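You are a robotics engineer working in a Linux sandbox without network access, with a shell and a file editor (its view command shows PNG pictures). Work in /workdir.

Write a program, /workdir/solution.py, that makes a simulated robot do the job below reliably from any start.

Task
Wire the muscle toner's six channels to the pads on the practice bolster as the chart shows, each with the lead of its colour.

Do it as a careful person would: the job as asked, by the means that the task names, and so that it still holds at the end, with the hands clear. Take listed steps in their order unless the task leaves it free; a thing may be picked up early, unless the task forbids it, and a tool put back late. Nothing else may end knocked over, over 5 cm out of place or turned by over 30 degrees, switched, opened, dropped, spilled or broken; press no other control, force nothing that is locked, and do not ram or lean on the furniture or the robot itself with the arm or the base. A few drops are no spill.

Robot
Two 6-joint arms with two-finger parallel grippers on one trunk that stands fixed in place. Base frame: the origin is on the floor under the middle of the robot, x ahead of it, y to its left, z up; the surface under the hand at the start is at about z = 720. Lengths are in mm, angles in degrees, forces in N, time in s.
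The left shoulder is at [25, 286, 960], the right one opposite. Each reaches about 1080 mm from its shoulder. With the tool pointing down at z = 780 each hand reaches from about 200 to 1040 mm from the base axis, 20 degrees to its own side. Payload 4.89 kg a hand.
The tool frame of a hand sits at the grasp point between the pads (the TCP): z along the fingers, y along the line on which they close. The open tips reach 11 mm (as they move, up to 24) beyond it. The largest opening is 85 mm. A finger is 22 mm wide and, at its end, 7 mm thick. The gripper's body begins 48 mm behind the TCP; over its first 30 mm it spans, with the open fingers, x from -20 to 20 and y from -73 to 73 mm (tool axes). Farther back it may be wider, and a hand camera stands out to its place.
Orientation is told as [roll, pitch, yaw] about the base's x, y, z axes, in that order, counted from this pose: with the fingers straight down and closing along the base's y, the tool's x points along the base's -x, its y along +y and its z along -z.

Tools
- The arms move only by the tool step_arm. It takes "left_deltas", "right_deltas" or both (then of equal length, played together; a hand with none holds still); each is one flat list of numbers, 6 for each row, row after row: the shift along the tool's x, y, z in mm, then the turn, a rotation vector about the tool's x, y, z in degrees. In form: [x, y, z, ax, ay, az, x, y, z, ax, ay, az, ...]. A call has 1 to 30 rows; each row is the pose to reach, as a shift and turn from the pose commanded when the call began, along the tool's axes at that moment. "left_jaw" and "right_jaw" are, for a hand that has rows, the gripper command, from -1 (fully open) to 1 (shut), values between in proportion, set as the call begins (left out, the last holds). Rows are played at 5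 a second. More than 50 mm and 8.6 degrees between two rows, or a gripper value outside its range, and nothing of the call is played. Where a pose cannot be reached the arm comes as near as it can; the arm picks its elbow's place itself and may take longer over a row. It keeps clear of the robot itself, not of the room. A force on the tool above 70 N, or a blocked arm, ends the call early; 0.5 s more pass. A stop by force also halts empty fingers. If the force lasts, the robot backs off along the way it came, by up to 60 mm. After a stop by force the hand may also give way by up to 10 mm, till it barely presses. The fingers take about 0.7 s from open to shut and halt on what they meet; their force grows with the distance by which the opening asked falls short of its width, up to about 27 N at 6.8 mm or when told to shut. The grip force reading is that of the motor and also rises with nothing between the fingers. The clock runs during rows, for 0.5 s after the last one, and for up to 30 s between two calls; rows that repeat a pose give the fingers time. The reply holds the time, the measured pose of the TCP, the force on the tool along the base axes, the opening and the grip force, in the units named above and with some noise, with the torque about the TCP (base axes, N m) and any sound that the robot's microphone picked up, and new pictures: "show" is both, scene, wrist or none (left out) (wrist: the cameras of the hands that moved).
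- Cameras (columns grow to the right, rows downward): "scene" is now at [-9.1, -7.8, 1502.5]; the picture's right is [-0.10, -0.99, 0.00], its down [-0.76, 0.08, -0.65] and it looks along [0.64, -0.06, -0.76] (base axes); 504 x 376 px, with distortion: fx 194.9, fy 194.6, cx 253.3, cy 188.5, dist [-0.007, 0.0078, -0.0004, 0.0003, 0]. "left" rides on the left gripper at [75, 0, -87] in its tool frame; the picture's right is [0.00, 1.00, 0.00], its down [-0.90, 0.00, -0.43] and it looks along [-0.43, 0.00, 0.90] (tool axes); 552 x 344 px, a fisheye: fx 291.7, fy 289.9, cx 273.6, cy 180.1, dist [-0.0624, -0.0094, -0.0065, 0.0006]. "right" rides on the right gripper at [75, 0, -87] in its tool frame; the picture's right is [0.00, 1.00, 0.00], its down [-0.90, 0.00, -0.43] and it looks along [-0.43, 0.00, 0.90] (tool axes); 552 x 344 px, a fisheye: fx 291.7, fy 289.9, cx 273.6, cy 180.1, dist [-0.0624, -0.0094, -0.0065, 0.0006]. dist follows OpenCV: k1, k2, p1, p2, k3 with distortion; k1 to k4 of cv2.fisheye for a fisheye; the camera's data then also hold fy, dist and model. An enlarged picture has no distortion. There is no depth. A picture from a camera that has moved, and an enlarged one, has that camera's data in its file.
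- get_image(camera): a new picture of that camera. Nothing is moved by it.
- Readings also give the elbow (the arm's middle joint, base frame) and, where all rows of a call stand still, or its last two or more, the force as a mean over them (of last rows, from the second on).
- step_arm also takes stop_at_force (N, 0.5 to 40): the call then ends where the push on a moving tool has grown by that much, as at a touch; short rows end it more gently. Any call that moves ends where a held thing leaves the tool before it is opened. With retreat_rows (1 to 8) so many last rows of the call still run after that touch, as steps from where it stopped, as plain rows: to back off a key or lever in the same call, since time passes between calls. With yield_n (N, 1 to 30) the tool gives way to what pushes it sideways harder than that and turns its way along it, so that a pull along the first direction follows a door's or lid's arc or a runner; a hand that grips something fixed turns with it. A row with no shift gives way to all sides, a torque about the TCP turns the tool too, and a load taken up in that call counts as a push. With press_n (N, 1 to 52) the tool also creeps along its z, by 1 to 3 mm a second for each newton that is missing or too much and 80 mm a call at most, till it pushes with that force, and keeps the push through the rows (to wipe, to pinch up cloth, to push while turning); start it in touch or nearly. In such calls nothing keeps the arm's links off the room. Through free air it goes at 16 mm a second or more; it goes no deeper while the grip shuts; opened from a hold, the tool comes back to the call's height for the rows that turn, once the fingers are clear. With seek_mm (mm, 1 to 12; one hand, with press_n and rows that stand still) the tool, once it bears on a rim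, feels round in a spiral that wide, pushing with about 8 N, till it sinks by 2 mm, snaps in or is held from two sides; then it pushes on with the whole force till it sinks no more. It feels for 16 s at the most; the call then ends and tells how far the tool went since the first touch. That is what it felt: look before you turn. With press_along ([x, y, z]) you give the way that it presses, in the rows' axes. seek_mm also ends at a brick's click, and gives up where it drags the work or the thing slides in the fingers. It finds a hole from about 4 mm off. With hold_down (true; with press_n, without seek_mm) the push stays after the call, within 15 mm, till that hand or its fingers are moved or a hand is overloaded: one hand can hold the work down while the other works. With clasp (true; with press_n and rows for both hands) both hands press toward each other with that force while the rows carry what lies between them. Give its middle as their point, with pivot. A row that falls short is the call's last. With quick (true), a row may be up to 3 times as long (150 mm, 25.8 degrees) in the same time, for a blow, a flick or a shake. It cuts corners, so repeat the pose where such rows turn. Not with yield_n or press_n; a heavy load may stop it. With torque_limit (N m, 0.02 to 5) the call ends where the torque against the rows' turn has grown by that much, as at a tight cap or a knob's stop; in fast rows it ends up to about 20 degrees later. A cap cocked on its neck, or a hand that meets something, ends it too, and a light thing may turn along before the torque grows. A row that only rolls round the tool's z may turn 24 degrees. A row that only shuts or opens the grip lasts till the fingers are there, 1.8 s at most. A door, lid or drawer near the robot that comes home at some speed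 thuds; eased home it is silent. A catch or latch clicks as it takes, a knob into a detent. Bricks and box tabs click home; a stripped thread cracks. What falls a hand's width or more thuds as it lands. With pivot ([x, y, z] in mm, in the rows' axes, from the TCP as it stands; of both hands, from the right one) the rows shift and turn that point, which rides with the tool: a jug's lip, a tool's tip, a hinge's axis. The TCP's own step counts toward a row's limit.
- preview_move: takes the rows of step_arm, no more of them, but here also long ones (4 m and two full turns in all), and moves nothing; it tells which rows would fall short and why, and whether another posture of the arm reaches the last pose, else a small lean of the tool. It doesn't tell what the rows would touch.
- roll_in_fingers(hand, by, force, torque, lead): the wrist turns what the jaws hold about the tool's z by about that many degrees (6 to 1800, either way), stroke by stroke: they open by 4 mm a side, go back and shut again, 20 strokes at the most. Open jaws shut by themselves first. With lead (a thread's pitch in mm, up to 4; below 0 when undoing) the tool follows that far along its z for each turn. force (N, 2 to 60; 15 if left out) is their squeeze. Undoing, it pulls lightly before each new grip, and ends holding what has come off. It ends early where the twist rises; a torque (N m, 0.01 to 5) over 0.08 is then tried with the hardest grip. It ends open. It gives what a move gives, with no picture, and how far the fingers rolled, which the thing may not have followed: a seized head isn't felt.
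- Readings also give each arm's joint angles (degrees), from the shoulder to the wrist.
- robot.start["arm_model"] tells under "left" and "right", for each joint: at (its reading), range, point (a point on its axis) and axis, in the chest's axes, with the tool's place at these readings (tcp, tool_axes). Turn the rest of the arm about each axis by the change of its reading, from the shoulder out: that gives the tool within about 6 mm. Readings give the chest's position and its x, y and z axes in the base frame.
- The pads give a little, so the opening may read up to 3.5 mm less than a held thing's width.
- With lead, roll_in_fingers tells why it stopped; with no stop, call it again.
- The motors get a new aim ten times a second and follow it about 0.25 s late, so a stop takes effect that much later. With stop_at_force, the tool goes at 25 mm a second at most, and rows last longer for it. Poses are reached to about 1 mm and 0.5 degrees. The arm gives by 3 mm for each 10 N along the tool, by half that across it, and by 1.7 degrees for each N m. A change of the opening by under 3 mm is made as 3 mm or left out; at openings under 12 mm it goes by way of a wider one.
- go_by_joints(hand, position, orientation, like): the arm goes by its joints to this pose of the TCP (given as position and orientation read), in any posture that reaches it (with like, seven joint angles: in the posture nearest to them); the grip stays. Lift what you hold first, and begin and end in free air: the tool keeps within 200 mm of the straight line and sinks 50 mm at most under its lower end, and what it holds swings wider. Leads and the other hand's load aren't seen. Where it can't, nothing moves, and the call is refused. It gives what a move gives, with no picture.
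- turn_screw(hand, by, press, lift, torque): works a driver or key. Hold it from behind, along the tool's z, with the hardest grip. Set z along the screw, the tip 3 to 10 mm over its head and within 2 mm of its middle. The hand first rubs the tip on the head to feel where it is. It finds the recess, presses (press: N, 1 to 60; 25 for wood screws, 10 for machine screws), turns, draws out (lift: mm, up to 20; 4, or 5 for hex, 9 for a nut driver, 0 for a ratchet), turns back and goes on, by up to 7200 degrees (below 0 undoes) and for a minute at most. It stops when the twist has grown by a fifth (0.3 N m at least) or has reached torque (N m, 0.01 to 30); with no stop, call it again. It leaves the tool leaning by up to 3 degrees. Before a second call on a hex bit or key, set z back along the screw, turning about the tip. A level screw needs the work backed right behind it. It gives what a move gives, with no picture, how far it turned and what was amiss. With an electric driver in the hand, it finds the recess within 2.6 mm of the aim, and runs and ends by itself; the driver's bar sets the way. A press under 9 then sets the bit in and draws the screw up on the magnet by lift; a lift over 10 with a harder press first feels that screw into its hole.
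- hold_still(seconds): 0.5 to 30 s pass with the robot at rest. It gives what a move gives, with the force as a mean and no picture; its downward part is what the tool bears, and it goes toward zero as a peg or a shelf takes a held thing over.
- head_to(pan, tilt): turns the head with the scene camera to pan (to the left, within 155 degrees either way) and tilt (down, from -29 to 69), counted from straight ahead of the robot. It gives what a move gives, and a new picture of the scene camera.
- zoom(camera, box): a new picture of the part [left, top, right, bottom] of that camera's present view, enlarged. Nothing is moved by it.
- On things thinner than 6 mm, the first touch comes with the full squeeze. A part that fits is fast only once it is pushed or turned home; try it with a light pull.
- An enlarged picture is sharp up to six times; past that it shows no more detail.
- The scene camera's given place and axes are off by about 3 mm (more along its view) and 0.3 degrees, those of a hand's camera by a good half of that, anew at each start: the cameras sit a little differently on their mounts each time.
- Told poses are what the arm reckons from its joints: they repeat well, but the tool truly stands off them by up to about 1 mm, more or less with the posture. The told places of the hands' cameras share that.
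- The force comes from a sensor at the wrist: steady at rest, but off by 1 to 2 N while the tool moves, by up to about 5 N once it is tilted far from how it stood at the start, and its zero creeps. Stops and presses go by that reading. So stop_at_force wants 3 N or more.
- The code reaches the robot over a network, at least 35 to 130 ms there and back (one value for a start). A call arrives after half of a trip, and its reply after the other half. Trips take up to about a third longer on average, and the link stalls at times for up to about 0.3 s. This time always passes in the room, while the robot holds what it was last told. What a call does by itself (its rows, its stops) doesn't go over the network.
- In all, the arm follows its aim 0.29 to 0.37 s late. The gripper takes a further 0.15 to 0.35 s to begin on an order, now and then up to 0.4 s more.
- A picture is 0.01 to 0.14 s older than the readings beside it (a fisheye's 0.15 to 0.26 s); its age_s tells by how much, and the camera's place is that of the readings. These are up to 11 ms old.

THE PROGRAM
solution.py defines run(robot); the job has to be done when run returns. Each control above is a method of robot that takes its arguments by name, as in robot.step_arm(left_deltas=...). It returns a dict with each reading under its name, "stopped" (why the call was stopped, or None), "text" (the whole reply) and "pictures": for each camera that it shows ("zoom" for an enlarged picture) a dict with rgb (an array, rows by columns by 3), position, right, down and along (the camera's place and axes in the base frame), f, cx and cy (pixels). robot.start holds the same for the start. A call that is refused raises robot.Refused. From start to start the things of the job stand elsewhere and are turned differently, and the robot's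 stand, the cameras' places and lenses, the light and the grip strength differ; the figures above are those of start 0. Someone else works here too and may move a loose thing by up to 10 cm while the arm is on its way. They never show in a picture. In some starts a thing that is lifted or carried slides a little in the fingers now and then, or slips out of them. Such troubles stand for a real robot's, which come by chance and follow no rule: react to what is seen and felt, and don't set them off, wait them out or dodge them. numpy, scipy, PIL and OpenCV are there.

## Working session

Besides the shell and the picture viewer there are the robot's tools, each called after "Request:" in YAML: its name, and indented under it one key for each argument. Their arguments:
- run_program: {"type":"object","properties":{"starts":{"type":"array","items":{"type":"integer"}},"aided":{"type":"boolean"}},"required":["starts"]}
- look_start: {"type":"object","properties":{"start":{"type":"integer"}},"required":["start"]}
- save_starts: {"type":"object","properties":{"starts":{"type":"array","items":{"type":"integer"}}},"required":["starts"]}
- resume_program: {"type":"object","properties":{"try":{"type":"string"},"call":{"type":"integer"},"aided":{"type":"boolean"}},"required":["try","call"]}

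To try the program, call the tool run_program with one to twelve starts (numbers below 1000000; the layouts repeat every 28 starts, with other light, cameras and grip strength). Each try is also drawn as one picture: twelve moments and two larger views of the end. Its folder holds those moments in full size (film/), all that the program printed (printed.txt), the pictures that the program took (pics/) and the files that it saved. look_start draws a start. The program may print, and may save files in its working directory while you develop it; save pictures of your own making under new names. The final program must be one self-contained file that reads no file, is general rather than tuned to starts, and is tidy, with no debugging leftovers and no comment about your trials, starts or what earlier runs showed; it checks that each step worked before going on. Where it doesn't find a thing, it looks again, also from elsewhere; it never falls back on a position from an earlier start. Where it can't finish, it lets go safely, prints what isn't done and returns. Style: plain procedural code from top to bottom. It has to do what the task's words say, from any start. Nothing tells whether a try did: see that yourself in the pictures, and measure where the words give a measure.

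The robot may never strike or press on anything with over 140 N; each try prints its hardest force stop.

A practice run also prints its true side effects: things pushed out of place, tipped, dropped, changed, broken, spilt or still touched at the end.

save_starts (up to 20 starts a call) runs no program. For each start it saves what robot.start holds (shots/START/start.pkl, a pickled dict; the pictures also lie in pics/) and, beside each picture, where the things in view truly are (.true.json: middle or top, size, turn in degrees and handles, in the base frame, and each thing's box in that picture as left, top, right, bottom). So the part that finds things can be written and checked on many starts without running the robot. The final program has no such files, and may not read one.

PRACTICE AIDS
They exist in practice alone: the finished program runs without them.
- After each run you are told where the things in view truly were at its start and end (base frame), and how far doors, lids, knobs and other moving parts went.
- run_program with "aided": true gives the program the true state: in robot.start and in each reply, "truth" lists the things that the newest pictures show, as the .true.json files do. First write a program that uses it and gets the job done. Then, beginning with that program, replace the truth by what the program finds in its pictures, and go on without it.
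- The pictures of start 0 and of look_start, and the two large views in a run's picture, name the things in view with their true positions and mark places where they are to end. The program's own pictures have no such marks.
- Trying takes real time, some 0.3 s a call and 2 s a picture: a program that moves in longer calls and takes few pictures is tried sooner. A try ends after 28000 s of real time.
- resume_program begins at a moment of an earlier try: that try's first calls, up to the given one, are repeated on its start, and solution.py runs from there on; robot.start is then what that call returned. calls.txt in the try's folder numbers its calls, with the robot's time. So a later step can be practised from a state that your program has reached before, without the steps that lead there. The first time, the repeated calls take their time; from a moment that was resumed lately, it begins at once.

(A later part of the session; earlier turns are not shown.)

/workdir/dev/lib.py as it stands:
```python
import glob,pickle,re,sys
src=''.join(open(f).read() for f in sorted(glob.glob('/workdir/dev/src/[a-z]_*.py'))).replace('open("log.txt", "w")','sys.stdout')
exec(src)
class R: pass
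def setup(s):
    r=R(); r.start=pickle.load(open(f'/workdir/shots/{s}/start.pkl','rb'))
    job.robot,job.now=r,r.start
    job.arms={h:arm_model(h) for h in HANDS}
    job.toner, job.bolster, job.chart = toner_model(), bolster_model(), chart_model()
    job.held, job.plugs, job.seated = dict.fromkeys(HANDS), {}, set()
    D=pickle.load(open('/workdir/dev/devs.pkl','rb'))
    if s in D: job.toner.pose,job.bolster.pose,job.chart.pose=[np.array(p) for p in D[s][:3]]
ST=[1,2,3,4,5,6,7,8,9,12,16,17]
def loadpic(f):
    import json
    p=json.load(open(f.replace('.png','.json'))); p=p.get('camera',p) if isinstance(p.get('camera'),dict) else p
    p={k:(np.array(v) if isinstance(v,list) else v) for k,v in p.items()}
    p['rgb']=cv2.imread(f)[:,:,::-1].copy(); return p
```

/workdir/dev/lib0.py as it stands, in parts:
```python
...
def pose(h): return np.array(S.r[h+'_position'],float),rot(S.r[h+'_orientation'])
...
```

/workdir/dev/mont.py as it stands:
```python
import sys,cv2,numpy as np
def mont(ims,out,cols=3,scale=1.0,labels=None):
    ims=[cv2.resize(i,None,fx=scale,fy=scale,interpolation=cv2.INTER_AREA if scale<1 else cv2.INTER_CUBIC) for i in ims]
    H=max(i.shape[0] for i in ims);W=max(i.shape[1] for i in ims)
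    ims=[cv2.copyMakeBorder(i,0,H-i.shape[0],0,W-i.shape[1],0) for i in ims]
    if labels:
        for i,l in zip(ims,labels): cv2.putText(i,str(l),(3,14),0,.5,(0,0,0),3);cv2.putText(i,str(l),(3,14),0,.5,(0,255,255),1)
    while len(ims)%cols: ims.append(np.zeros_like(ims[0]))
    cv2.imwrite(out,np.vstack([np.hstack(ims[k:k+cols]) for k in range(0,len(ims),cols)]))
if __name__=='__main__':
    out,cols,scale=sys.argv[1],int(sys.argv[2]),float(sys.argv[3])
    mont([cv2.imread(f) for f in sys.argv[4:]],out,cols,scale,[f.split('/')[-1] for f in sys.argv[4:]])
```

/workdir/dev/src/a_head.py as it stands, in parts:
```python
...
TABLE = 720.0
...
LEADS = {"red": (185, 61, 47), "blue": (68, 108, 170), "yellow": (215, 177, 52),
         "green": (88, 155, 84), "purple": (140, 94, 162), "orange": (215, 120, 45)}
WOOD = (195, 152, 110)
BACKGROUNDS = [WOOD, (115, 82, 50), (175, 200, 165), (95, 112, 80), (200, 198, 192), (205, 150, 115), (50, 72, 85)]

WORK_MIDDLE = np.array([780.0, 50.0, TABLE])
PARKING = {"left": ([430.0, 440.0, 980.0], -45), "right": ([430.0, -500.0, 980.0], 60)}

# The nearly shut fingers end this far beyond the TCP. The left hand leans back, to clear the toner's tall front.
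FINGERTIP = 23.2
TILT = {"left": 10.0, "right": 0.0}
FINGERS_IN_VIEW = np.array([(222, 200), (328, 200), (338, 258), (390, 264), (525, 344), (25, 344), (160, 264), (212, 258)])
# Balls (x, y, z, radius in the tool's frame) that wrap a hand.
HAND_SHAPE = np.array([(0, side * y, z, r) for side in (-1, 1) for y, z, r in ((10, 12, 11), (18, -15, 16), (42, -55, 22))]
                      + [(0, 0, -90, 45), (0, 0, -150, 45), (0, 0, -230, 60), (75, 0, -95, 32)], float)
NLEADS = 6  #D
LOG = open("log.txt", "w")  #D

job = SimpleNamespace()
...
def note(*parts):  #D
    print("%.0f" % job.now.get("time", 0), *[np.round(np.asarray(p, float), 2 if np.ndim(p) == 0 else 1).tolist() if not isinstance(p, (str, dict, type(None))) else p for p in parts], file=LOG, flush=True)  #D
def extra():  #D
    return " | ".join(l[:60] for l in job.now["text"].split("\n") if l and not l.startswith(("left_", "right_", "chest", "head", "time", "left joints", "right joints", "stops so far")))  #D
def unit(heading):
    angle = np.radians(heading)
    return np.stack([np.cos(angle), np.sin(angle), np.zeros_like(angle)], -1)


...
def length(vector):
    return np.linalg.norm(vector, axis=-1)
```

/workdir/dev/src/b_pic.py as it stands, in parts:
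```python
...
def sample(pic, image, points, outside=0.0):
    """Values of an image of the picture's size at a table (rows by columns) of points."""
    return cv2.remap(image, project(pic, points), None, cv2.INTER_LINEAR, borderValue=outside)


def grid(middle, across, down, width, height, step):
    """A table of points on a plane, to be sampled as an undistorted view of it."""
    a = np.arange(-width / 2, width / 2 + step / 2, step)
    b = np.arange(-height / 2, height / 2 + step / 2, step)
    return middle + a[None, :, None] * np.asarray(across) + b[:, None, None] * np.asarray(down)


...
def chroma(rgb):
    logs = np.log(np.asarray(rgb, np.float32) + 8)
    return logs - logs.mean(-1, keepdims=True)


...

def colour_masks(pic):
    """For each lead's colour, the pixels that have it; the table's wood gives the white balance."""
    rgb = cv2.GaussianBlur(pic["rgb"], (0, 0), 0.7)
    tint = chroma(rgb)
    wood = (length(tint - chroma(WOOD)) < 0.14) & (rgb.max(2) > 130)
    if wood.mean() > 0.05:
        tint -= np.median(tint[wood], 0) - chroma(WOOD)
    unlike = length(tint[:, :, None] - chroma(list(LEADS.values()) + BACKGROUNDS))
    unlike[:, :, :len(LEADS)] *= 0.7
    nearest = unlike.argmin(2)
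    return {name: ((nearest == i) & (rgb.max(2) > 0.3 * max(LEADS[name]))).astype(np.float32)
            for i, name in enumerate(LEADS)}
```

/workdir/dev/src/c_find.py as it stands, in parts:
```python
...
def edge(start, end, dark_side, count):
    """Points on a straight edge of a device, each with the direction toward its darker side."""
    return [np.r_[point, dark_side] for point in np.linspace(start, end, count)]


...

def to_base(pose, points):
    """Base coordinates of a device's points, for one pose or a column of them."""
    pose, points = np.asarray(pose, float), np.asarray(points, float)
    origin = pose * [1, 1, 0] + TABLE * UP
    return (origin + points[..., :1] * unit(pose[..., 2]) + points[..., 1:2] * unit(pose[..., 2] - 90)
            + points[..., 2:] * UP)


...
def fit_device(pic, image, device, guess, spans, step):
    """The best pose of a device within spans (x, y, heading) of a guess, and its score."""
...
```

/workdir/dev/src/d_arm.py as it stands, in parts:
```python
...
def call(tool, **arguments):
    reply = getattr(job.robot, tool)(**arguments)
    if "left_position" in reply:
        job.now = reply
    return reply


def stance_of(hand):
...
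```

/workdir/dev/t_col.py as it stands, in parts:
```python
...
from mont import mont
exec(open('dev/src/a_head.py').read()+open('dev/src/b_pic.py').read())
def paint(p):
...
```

View /workdir/v/a.png

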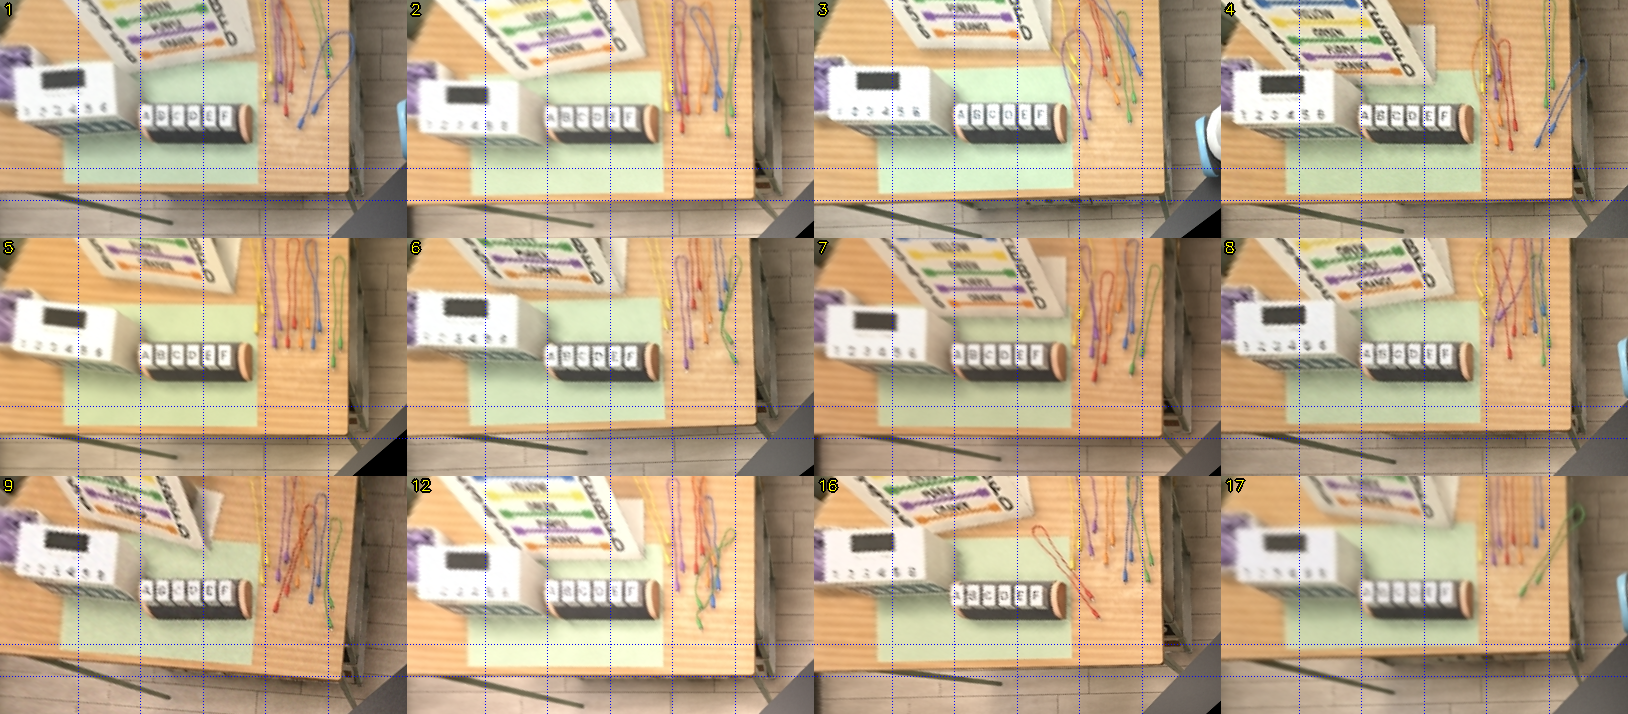

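```bash
cd /workdir; cp -r dev/src dev/src_v1; python - <<'E'
p='dev/src/a_head.py'; s=open(p).read()
a=s.index('WORK_MIDDLE ='); b=s.index('NLEADS')
s=s[:a]+'''WORK_MIDDLE = np.array([780.0, 50.0, TABLE])
PARKING = {"left": ([430.0, 440.0, 980.0], -45), "right": ([430.0, -500.0, 980.0], -160)}
LEAD_LENGTH = 660.0

# The nearly shut fingers end this far beyond the TCP.
FINGERTIP = 23.2
FINGERS_IN_VIEW = np.array([(222, 200), (328, 200), (338, 258), (390, 264), (525, 344), (25, 344), (160, 264), (212, 258)])
# Balls (x, y, z, radius in the tool's frame) that wrap a hand.
HAND_SHAPE = np.array([(0, side * y, z, r) for side in (-1, 1) for y, z, r in ((10, 12, 11), (18, -15, 16), (42, -55, 22))]
                      + [(0, 0, -90, 45), (0, 0, -150, 45), (0, 0, -230, 60), (75, 0, -95, 32)], float)
'''+s[b:]
s=s.replace('''    print("%.0f" % job.now.get("time", 0), *''','''    print("%.0f#%d" % (job.now.get("time", 0), CALLS[0]), *''')
s=s.replace('LOG = open("log.txt", "w")  #D','LOG = open("log.txt", "w")  #D\nCALLS = [0]  #D')
s=s.replace('''def unit(heading):''','''def snapshot():  #D
    import pickle  #D
    CALLS[0] += 1  #D
    with open("state.pkl", "ab") as f:  #D
        pickle.dump((CALLS[0], {k: (v.pose if hasattr(v, "edges") else v) for k, v in vars(job).items() if k in ("toner", "bolster", "chart", "mat", "wiring", "held", "seated", "started", "snapped")}), f)  #D
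def unit(heading):''')
open(p,'w').write(s)

p='dev/src/b_pic.py'; s=open(p).read()
a=s.index('def colour_masks')
s=s[:a]+'''def greenness(pic):
    tint = chroma(cv2.GaussianBlur(pic["rgb"], (0, 0), 0.7))
    return 2 * (tint[..., 1] - tint[..., 0])


def colour_masks(pic):
    """For each lead's colour, the pixels that have it; the table's wood gives the white balance."""
    rgb = cv2.GaussianBlur(pic["rgb"], (0, 0), 0.7)
    tint, light = chroma(rgb), rgb.max(2)
    wood = (length(tint - chroma(WOOD)) < 0.14) & (light > 130)
    glare = light > 220
    if wood.mean() > 0.05:
        tint -= np.median(tint[wood], 0) - chroma(WOOD)
        glare = light > min(1.08 * np.median(light[wood]), 245)
    unlike = [length(tint - chroma(colour)) * 0.7 for colour in LEADS.values()]
    nearest = np.argmin(unlike + [length(tint - chroma(colour)) for colour in BACKGROUNDS], 0)
    span = 2 * int(3.5 * pic["f"] * -pic["along"][2] / (pic["position"][2] - TABLE)) + 3
    masks = {}
    for i, (name, colour) in enumerate(LEADS.items()):
        own = (nearest == i) & (light > 0.3 * max(colour))
        between = cv2.morphologyEx(own.astype(np.uint8), cv2.MORPH_CLOSE, np.ones((span, span))) > 0
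        masks[name] = (own | (between & glare)).astype(np.float32)
    return masks


'''
open(p,'w').write(s)

p='dev/src/c_find.py'; s=open(p).read()
s=s.replace('''def to_base(pose''','''def mat_model():
    """The mat marks the table: the origin is the middle of its front edge."""
    edges = edge((0, -300, 0), (0, 300, 0), (-1, 0, 0), 16) + edge((390, 200, 0), (390, 300, 0), (1, 0, 0), 3)
    edges += edge((10, 310, 0), (380, 310, 0), (0, 1, 0), 12) + edge((10, -310, 0), (120, -310, 0), (0, -1, 0), 5)
    return SimpleNamespace(name="mat", edges=np.array(edges), pose=None)


def to_base(pose''')
open(p,'w').write(s)

p='dev/src/d_arm.py'; s=open(p).read()
s=s.replace('''        job.now = reply
    return reply''','''        job.now = reply
    job.snapped = job.snapped or "snap" in "".join(line for line in reply["text"].splitlines() if line.startswith("heard"))
    snapshot()  #D
    return reply''')
open(p,'w').write(s)
E
cat > dev/t_mat.py <<'E'
exec(open('dev/lib.py').read())
sys.path.insert(0,'dev')
from mont import mont
import time
ims=[]
for s in range(1,9):
    setup(s); p=loadpic(f'runs/015_start{s}/pics/003_zoom.png'); m=mat_model(); b=job.bolster.pose
    t=time.time(); pose,sc=fit_device(p,greenness(p),m,np.r_[to_base(b,(-160,-135,0))[:2],b[2]],(130,130,15),8)
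    print(s,pose.round(1),round(sc,2),round(time.time()-t,1))
    G=grid(to_base(pose,(330,0,0)),unit(pose[2]-90),-unit(pose[2]),1300,800,3.2)
    im=sample(p,p['rgb'],G)[:,:,::-1].copy()
    for v in (0,390,-25): y=int(round((400+330-v)/3.2)); im[y,::4]=(255,0,0)
    for u in (-310,310,600): x=int(round((650+u)/3.2)); im[::4,x]=(255,0,0)
    ims.append(im)
mont(ims,'v/a.png',4,1)
E
python dev/t_mat.py
```

```text
1 [691.8 293.2 -44.8] 0.35 0.1
2 [724.9 389.5 -45.1] 0.33 0.1
3 [688.1 223.  -44.6] 0.34 0.1
4 [720.9 332.1 -45.1] 0.34 0.1
5 [687.6 355.6 -45.1] 0.35 0.1
6 [693.1 360.7 -45.1] 0.35 0.1
7 [732.4 392.7 -45.1] 0.32 0.2
8 [691.  286.5 -45. ] 0.37 0.1
```

```bash
cd /workdir; ls; ls dev dev/src; wc -l dev/src/*.py; cat dev/build.sh; cat dev/src/a_head.py dev/src/b_pic.py
```

```text
dev
pics
runs
shots
solution.py
start0
v
dev:
build.sh
col.py
devs.pkl
e1.py
e2.py
e3.py
e4.py
e5.py
e6.py
e7.py
e8.py
e9.py
exp.sh
exp_base.py
geo.py
kin.py
lib.py
lib0.py
mont.py
pushes.py
src
src_v1
t_cal.py
t_chart.py
t_chart2.py
t_col.py
t_dev.py
t_hold.py
t_mat.py
t_or.py
t_plug.py
t_reach.py
t_top.py
x1.py

dev/src:
a_head.py
b_pic.py
c_find.py
d_arm.py
e_task.py
   72 dev/src/a_head.py
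   77 dev/src/b_pic.py
  192 dev/src/c_find.py
  162 dev/src/d_arm.py
  379 dev/src/e_task.py
  882 total
#!/bin/bash
cd /workdir
if [ "$1" = final ]; then cat dev/src/[a-z]_*.py | grep -v '  #D$' > solution.py; else cat dev/src/[a-z]_*.py > solution.py; fi
python -c "import ast;ast.parse(open('solution.py').read())"; wc -l solution.py
"""Wire the muscle toner's six channels to the bolster's pads as the chart shows.

Lengths are in mm, angles in degrees, forces in N. A heading is an angle about the vertical from the base's x.
"""
from types import SimpleNamespace

import cv2
import numpy as np
from scipy.optimize import linear_sum_assignment
from scipy.spatial.transform import Rotation

TABLE = 720.0
UP = np.array([0.0, 0.0, 1.0])
DOWN = np.diag([-1.0, 1.0, -1.0])
HANDS = ("left", "right")
JOINTS = [0, 1, 3, 4, 5, 6]

# A plug lies along its heading: cone, barrel, pin. Its place is the middle of the barrel.
RADIUS, BARREL, TIP = 6.0, 14.0, 26.0

LEADS = {"red": (185, 61, 47), "blue": (68, 108, 170), "yellow": (215, 177, 52),
         "green": (88, 155, 84), "purple": (140, 94, 162), "orange": (215, 120, 45)}
WOOD = (195, 152, 110)
BACKGROUNDS = [WOOD, (115, 82, 50), (175, 200, 165), (95, 112, 80), (200, 198, 192), (205, 150, 115), (50, 72, 85)]

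WORK_MIDDLE = np.array([780.0, 50.0, TABLE])
PARKING = {"left": ([430.0, 440.0, 980.0], -45), "right": ([430.0, -500.0, 980.0], -160)}
LEAD_LENGTH = 660.0

# The nearly shut fingers end this far beyond the TCP.
FINGERTIP = 23.2
FINGERS_IN_VIEW = np.array([(222, 200), (328, 200), (338, 258), (390, 264), (525, 344), (25, 344), (160, 264), (212, 258)])
# Balls (x, y, z, radius in the tool's frame) that wrap a hand.
HAND_SHAPE = np.array([(0, side * y, z, r) for side in (-1, 1) for y, z, r in ((10, 12, 11), (18, -15, 16), (42, -55, 22))]
                      + [(0, 0, -90, 45), (0, 0, -150, 45), (0, 0, -230, 60), (75, 0, -95, 32)], float)
NLEADS = 6  #D
LOG = open("log.txt", "w")  #D
CALLS = [0]  #D

job = SimpleNamespace()


class Trouble(Exception):
    """A step has not worked."""


def note(*parts):  #D
    print("%.0f#%d" % (job.now.get("time", 0), CALLS[0]), *[np.round(np.asarray(p, float), 2 if np.ndim(p) == 0 else 1).tolist() if not isinstance(p, (str, dict, type(None))) else p for p in parts], file=LOG, flush=True)  #D
def extra():  #D
    return " | ".join(l[:60] for l in job.now["text"].split("\n") if l and not l.startswith(("left_", "right_", "chest", "head", "time", "left joints", "right joints", "stops so far")))  #D
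def snapshot():  #D
    import pickle  #D
    CALLS[0] += 1  #D
    with open("state.pkl", "ab") as f:  #D
        pickle.dump((CALLS[0], {k: (v.pose if hasattr(v, "edges") else v) for k, v in vars(job).items() if k in ("toner", "bolster", "chart", "mat", "wiring", "held", "seated", "started", "snapped")}), f)  #D
def unit(heading):
    angle = np.radians(heading)
    return np.stack([np.cos(angle), np.sin(angle), np.zeros_like(angle)], -1)


def heading_of(vector):
    return np.degrees(np.arctan2(vector[1], vector[0]))


def wrap(angle):
    return (angle + 180.0) % 360.0 - 180.0


def length(vector):
    return np.linalg.norm(vector, axis=-1)


# ---------------------------------------------------------------- pictures

def camera_axes(pic):
    return np.array([pic["right"], pic["down"], pic["along"]], float)


def project(pic, points):
    """Pixels at which points of the base frame appear."""
    seen = ((points - np.asarray(pic["position"])) @ camera_axes(pic).T).astype(np.float32)
    if pic.get("model") == "fisheye":
        k = np.float32(pic["dist"])
        off = np.maximum(np.hypot(seen[..., 0], seen[..., 1]), 1e-6)
        t = np.arctan2(off, seen[..., 2])
        q = t * t
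        flat = seen[..., :2] * (t * (1 + q * (k[0] + q * (k[1] + q * (k[2] + q * k[3])))) / off)[..., None]
    else:
        flat = seen[..., :2] / np.maximum(seen[..., 2:], 1.0)
    return flat * np.float32([pic["f"], pic.get("fy", pic["f"])]) + np.float32([pic["cx"], pic["cy"]])


def on_plane(pic, pixels, point, normal):
    """Where the rays through pixels of an enlarged picture meet a plane."""
    flat = (np.asarray(pixels, float) - [pic["cx"], pic["cy"]]) / pic["f"]
    rays = flat @ camera_axes(pic)[:2] + pic["along"]
    return pic["position"] + rays * ((point - np.asarray(pic["position"])) @ normal / (rays @ normal))[..., None]


def sample(pic, image, points, outside=0.0):
    """Values of an image of the picture's size at a table (rows by columns) of points."""
    return cv2.remap(image, project(pic, points), None, cv2.INTER_LINEAR, borderValue=outside)


def grid(middle, across, down, width, height, step):
    """A table of points on a plane, to be sampled as an undistorted view of it."""
    a = np.arange(-width / 2, width / 2 + step / 2, step)
    b = np.arange(-height / 2, height / 2 + step / 2, step)
    return middle + a[None, :, None] * np.asarray(across) + b[:, None, None] * np.asarray(down)


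def brightness(pic):
    return np.log(pic["rgb"].astype(np.float32).mean(2) + 10)


def chroma(rgb):
    logs = np.log(np.asarray(rgb, np.float32) + 8)
    return logs - logs.mean(-1, keepdims=True)


def paleness(pic):
    return -1.5 * length(chroma(cv2.GaussianBlur(pic["rgb"], (0, 0), 0.7)))


def greenness(pic):
    tint = chroma(cv2.GaussianBlur(pic["rgb"], (0, 0), 0.7))
    return 2 * (tint[..., 1] - tint[..., 0])


def colour_masks(pic):
    """For each lead's colour, the pixels that have it; the table's wood gives the white balance."""
    rgb = cv2.GaussianBlur(pic["rgb"], (0, 0), 0.7)
    tint, light = chroma(rgb), rgb.max(2)
    wood = (length(tint - chroma(WOOD)) < 0.14) & (light > 130)
    glare = light > 220
    if wood.mean() > 0.05:
        tint -= np.median(tint[wood], 0) - chroma(WOOD)
        glare = light > min(1.08 * np.median(light[wood]), 245)
    unlike = [length(tint - chroma(colour)) * 0.7 for colour in LEADS.values()]
    nearest = np.argmin(unlike + [length(tint - chroma(colour)) for colour in BACKGROUNDS], 0)
    span = 2 * int(3.5 * pic["f"] * -pic["along"][2] / (pic["position"][2] - TABLE)) + 3
    masks = {}
    for i, (name, colour) in enumerate(LEADS.items()):
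        own = (nearest == i) & (light > 0.3 * max(colour))
        between = cv2.morphologyEx(own.astype(np.uint8), cv2.MORPH_CLOSE, np.ones((span, span))) > 0
        masks[name] = (own | (between & glare)).astype(np.float32)
    return masks
```

```bash
cd /workdir; cat dev/src/c_find.py
```

```text
# ---------------------------------------------------------------- finding the toner and the bolster
# A device's frame has its origin on the table under the middle of its row of holes. Its coordinates are
# (inward, along the row from the first hole to the last, up); a pose is (x, y, heading of inward).

def edge(start, end, dark_side, count):
    """Points on a straight edge of a device, each with the direction toward its darker side."""
    return [np.r_[point, dark_side] for point in np.linspace(start, end, count)]


def ring(middle, radius, outward):
    """Points on a circle of a device's front; outward is 1 where the outside is darker, else -1."""
    spokes = [np.array([0, np.cos(t), np.sin(t)]) for t in np.radians(np.arange(0, 360, 45))]
    return [np.r_[middle + radius * spoke, outward * spoke] for spoke in spokes]


def toner_model():
    holes = np.array([[0, 43 * (i - 2.5), 35] for i in range(6)])
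    edges = [e for hole in holes for e in ring(hole, 12, 1)]
    edges += edge((0, -125, 68), (0, 125, 68), (0, 0, -1), 12)
    edges += edge((82, -52, 92), (82, 52, 92), (1, 0, 0), 6) + edge((132, -52, 92), (132, 52, 92), (-1, 0, 0), 6)
    edges += edge((148, -125, 92), (148, 125, 92), (1, 0, 0), 6)
    for side in (-1, 1):
        edges += edge((90, 61.5 * side, 92), (124, 61.5 * side, 92), (0, -side, 0), 4)
        edges += edge((15, 138 * side, 92), (130, 138 * side, 92), (0, side, 0), 4)
    return SimpleNamespace(name="toner", holes=holes, edges=np.array(edges), pose=None)


def bolster_model():
    holes = np.array([[0, 46 * (i - 2.5), 55] for i in range(6)])
    edges = edge((-20, -130, 0), (-20, 130, 0), (0.5, 0, 0.9), 12)
    for _, u, _ in holes:
        edges += edge((0, u - 11, 41), (0, u + 11, 41), (-0.5, 0, -0.9), 3)
        edges += edge((56, u - 10, 68), (56, u + 10, 68), (1, 0, 0), 2)
        for side in (-1, 1):
            edges += edge((0, u + 18 * side, 46), (0, u + 18 * side, 62), (0, side, 0), 2)
            edges += edge((12, u + 18 * side, 68), (42, u + 18 * side, 68), (0, side, 0), 2)
    for side in (-1, 1):
        edges += edge((-18, 143 * side, 12), (-6, 143 * side, 36), (0, -side, 0), 4)
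    return SimpleNamespace(name="bolster", holes=holes, edges=np.array(edges), pose=None)


def on_chart(across, height):
    """A point of the chart's board, which leans back by 30 degrees."""
    return np.array([0.5 * height, across, 0.866 * height])


def chart_model():
    rows = 215.0 - 36 * np.arange(6)
    edges = edge(on_chart(-190, 0), on_chart(190, 0), on_chart(0, -1), 10)
    for row in rows:
        for side in (-1, 1):
            edges += edge(on_chart(-70, row + 3.5 * side), on_chart(70, row + 3.5 * side), on_chart(0, -side), 3)
            edges += edge(on_chart(-112, row + 8 * side), on_chart(112, row + 8 * side), on_chart(0, -side), 2)
            edges += edge(on_chart(127 * side, row - 3), on_chart(127 * side, row + 3), on_chart(-side, 0), 2)
    return SimpleNamespace(name="chart", rows=rows, edges=np.array(edges), pose=None)


def mat_model():
    """The mat marks the table: the origin is the middle of its front edge."""
    edges = edge((0, -300, 0), (0, 300, 0), (-1, 0, 0), 16) + edge((390, 200, 0), (390, 300, 0), (1, 0, 0), 3)
    edges += edge((10, 310, 0), (380, 310, 0), (0, 1, 0), 12) + edge((10, -310, 0), (120, -310, 0), (0, -1, 0), 5)
    return SimpleNamespace(name="mat", edges=np.array(edges), pose=None)


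def to_base(pose, points):
    """Base coordinates of a device's points, for one pose or a column of them."""
    pose, points = np.asarray(pose, float), np.asarray(points, float)
    origin = pose * [1, 1, 0] + TABLE * UP
    return (origin + points[..., :1] * unit(pose[..., 2]) + points[..., 1:2] * unit(pose[..., 2] - 90)
            + points[..., 2:] * UP)


def edge_scores(pic, image, device, poses, gap):
    """How much of the device's light and dark edges the picture shows, for each of the poses."""
    pixel = length(to_base(poses.mean(0), np.zeros(3)) - pic["position"]) / pic["f"]
    known = np.isfinite(image).astype(np.float32)
    blur = max(0.6, 0.6 * gap / pixel)
    smooth = cv2.GaussianBlur(np.nan_to_num(image), (0, 0), blur) / (cv2.GaussianBlur(known, (0, 0), blur) + 1e-6)
    smooth[known == 0] = np.nan
    points, shift = device.edges[:, :3], device.edges[:, 3:] * gap
    scores = []
    for some in np.array_split(poses[:, None], len(poses) // 2000 + 1):
        light, dark = (sample(pic, smooth, to_base(some, points + s * shift), np.nan) for s in (-1, 1))
        scores.append(np.nan_to_num(np.tanh(2 * (light - dark))).mean(1))
    return np.concatenate(scores)


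def poses_around(pose, spans, steps):
    ticks = [np.arange(-(span // step), span // step + 1) * step for span, step in zip(spans, steps)]
    return np.stack(np.meshgrid(*ticks), -1).reshape(-1, 3) + pose


def fit_device(pic, image, device, guess, spans, step):
    """The best pose of a device within spans (x, y, heading) of a guess, and its score."""
    poses = poses_around(guess, spans, (step, step, 0.6 * step))
    order = np.argsort(-edge_scores(pic, image, device, poses, 0.8 * step))
    seeds = []
    for pose in poses[order[:300]]:
        if len(seeds) < 6 and all(length(pose - seed) > 3 * step for seed in seeds):
            seeds.append(pose)
    fits = []
    for pose in seeds:
        for fine in (step / 2, step / 4, step / 8, step / 16):
            poses = poses_around(pose, (3 * fine, 3 * fine, 1.5 * fine), (fine, fine, fine / 2))
            scores = edge_scores(pic, image, device, poses, max(1.5, 1.2 * fine))
            pose = poses[scores.argmax()]
        fits.append((scores.max(), pose))
    score, pose = max(fits, key=lambda fit: fit[0])
    return pose, score


# ---------------------------------------------------------------- finding plugs

def plug_pattern(heading, view, step):
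    """A plug's outline as seen along view, drawn on the level plane of its axis: + inside, - round it."""
    half = int(40 / step)
    around = np.radians(np.arange(0, 360, 20))[:, None]
    circle = np.cos(around) * unit(heading + 90) + np.sin(around) * UP

    def draw(*parts):
        mask = np.zeros((2 * half + 1, 2 * half + 1), np.uint8)
        for part in parts:
            points = np.vstack([at * unit(heading) + radius * circle for at, radius in part])
            flat = (points[:, :2] - points[:, 2:] * view[:2] / view[2]) / step + half
            cv2.fillConvexPoly(mask, cv2.convexHull(np.round(flat * 16).astype(np.int32)), 1, shift=4)
        return mask.astype(np.float32)

    r = RADIUS - step / 2
    body = draw([(BARREL - step / 2, r), (-BARREL, r)], [(-BARREL, r - 1.5), (-TIP, r - 3.3)])
    rim = draw([(BARREL + 4, r + 3), (-TIP, r + 3)]) * (1 - np.maximum(body, draw([(0, 3), (-TIP - 6, 3)])))
    ahead = draw([(BARREL + 2, r), (TIP, r)]) * (1 - draw([(0, r), (BARREL + 2, r)]))
    return body / body.sum() - rim / rim.sum() - 0.4 * ahead / ahead.sum()


def find_plugs(pic, mask, middle, size, step, height=TABLE + RADIUS):
    """Plugs of the mask's colour that lie within a square of the table, best first."""
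    points = grid(np.r_[middle[:2], height], (1, 0, 0), (0, 1, 0), size + 80, size + 80, step)
    top = sample(pic, mask, points)
    half = int(40 / step)
    thick = cv2.blur(top, (int(9 / step), int(9 / step)))[half:-half, half:-half] > 0.55
    found = []
    for x, y, w, h, _ in cv2.connectedComponentsWithStats(cv2.dilate(thick.astype(np.uint8), None, iterations=2))[2][1:]:
        crop = top[y:y + h + 2 * half, x:x + w + 2 * half]
        view = points[y + half + h // 2, x + half + w // 2] - pic["position"]
        headings = np.arange(-180.0, 180.0, 4.0)
        scores = np.array([cv2.matchTemplate(crop, plug_pattern(a, view, step), cv2.TM_CCORR) for a in headings])
        best = scores.max(0)
        for row, column in np.argwhere((best == cv2.dilate(best, np.ones((7, 7)))) & (best > 0.4)):
            found.append(SimpleNamespace(place=points[y + half + row, x + half + column], score=best[row, column],
                                         heading=headings[scores[:, row, column].argmax()]))
    plugs = []
    for plug in sorted(found, key=lambda plug: -plug.score):
        if all(abs((plug.place - other.place) @ unit(other.heading)) > 30
               or abs((plug.place - other.place) @ unit(other.heading + 90)) > 9 for other in plugs):
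            plugs.append(plug)
    return plugs


# ---------------------------------------------------------------- reading the chart

def letter_shape(pic, pose, middle, down):
    """The dark letter round a point of a device, cut out and scaled to a square; None if there is none."""
    patch = sample(pic, brightness(pic), to_base(pose, grid(middle, (0, 1, 0), down, 42, 46, 0.5)))
    low, high = np.percentile(patch, [5, 75])
    ink = np.clip((high - patch) / max(high - low, 0.1), 0, 1)
    _, labels, stats, centres = cv2.connectedComponentsWithStats((ink > 0.45).astype(np.uint8))
    near = [i for i in range(1, len(stats)) if stats[i, 4] > 150 and length(centres[i] - (42, 46)) < 20]
    if not near:
        return None
    x, y, w, h, _ = stats[max(near, key=lambda i: stats[i, 4])]
    shape = cv2.GaussianBlur(cv2.resize(ink[y:y + h, x:x + w], (24, 24)), (0, 0), 1.2).ravel()
    return (shape - shape.mean()) / length(shape - shape.mean())


def read_chart(chart_pic, chart, pad_pic, bolster):
    """For each colour the number of its socket and of its pad (from 0), or None if the reading is unsure."""
    masks = colour_masks(chart_pic)
    bars = to_base(chart.pose, np.array([np.linspace(on_chart(-120, row), on_chart(120, row), 40) for row in chart.rows]))
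    tints = np.array([sample(chart_pic, masks[colour], bars).mean(1) for colour in LEADS])
    wanted = [letter_shape(chart_pic, chart.pose, on_chart(152, row + 3.5), on_chart(0, -1)) for row in chart.rows]
    printed = [letter_shape(pad_pic, bolster.pose, hole + (27, 0, 13), (-1, 0, 0)) for hole in bolster.holes]
    if any(shape is None for shape in wanted + printed):
        return None
    likeness = np.array(wanted) @ np.array(printed).T
    sockets = linear_sum_assignment(-tints)[1]
    pads = linear_sum_assignment(-likeness)[1]
    note('likeness', 10 * likeness[range(6), pads], 10 * tints[range(6), sockets])  #D
    if tints[range(6), sockets].min() < 0.3 or likeness[range(6), pads].min() < 0.6:
        return None
    return {colour: (socket, pads[socket]) for colour, socket in zip(LEADS, sockets)}
```

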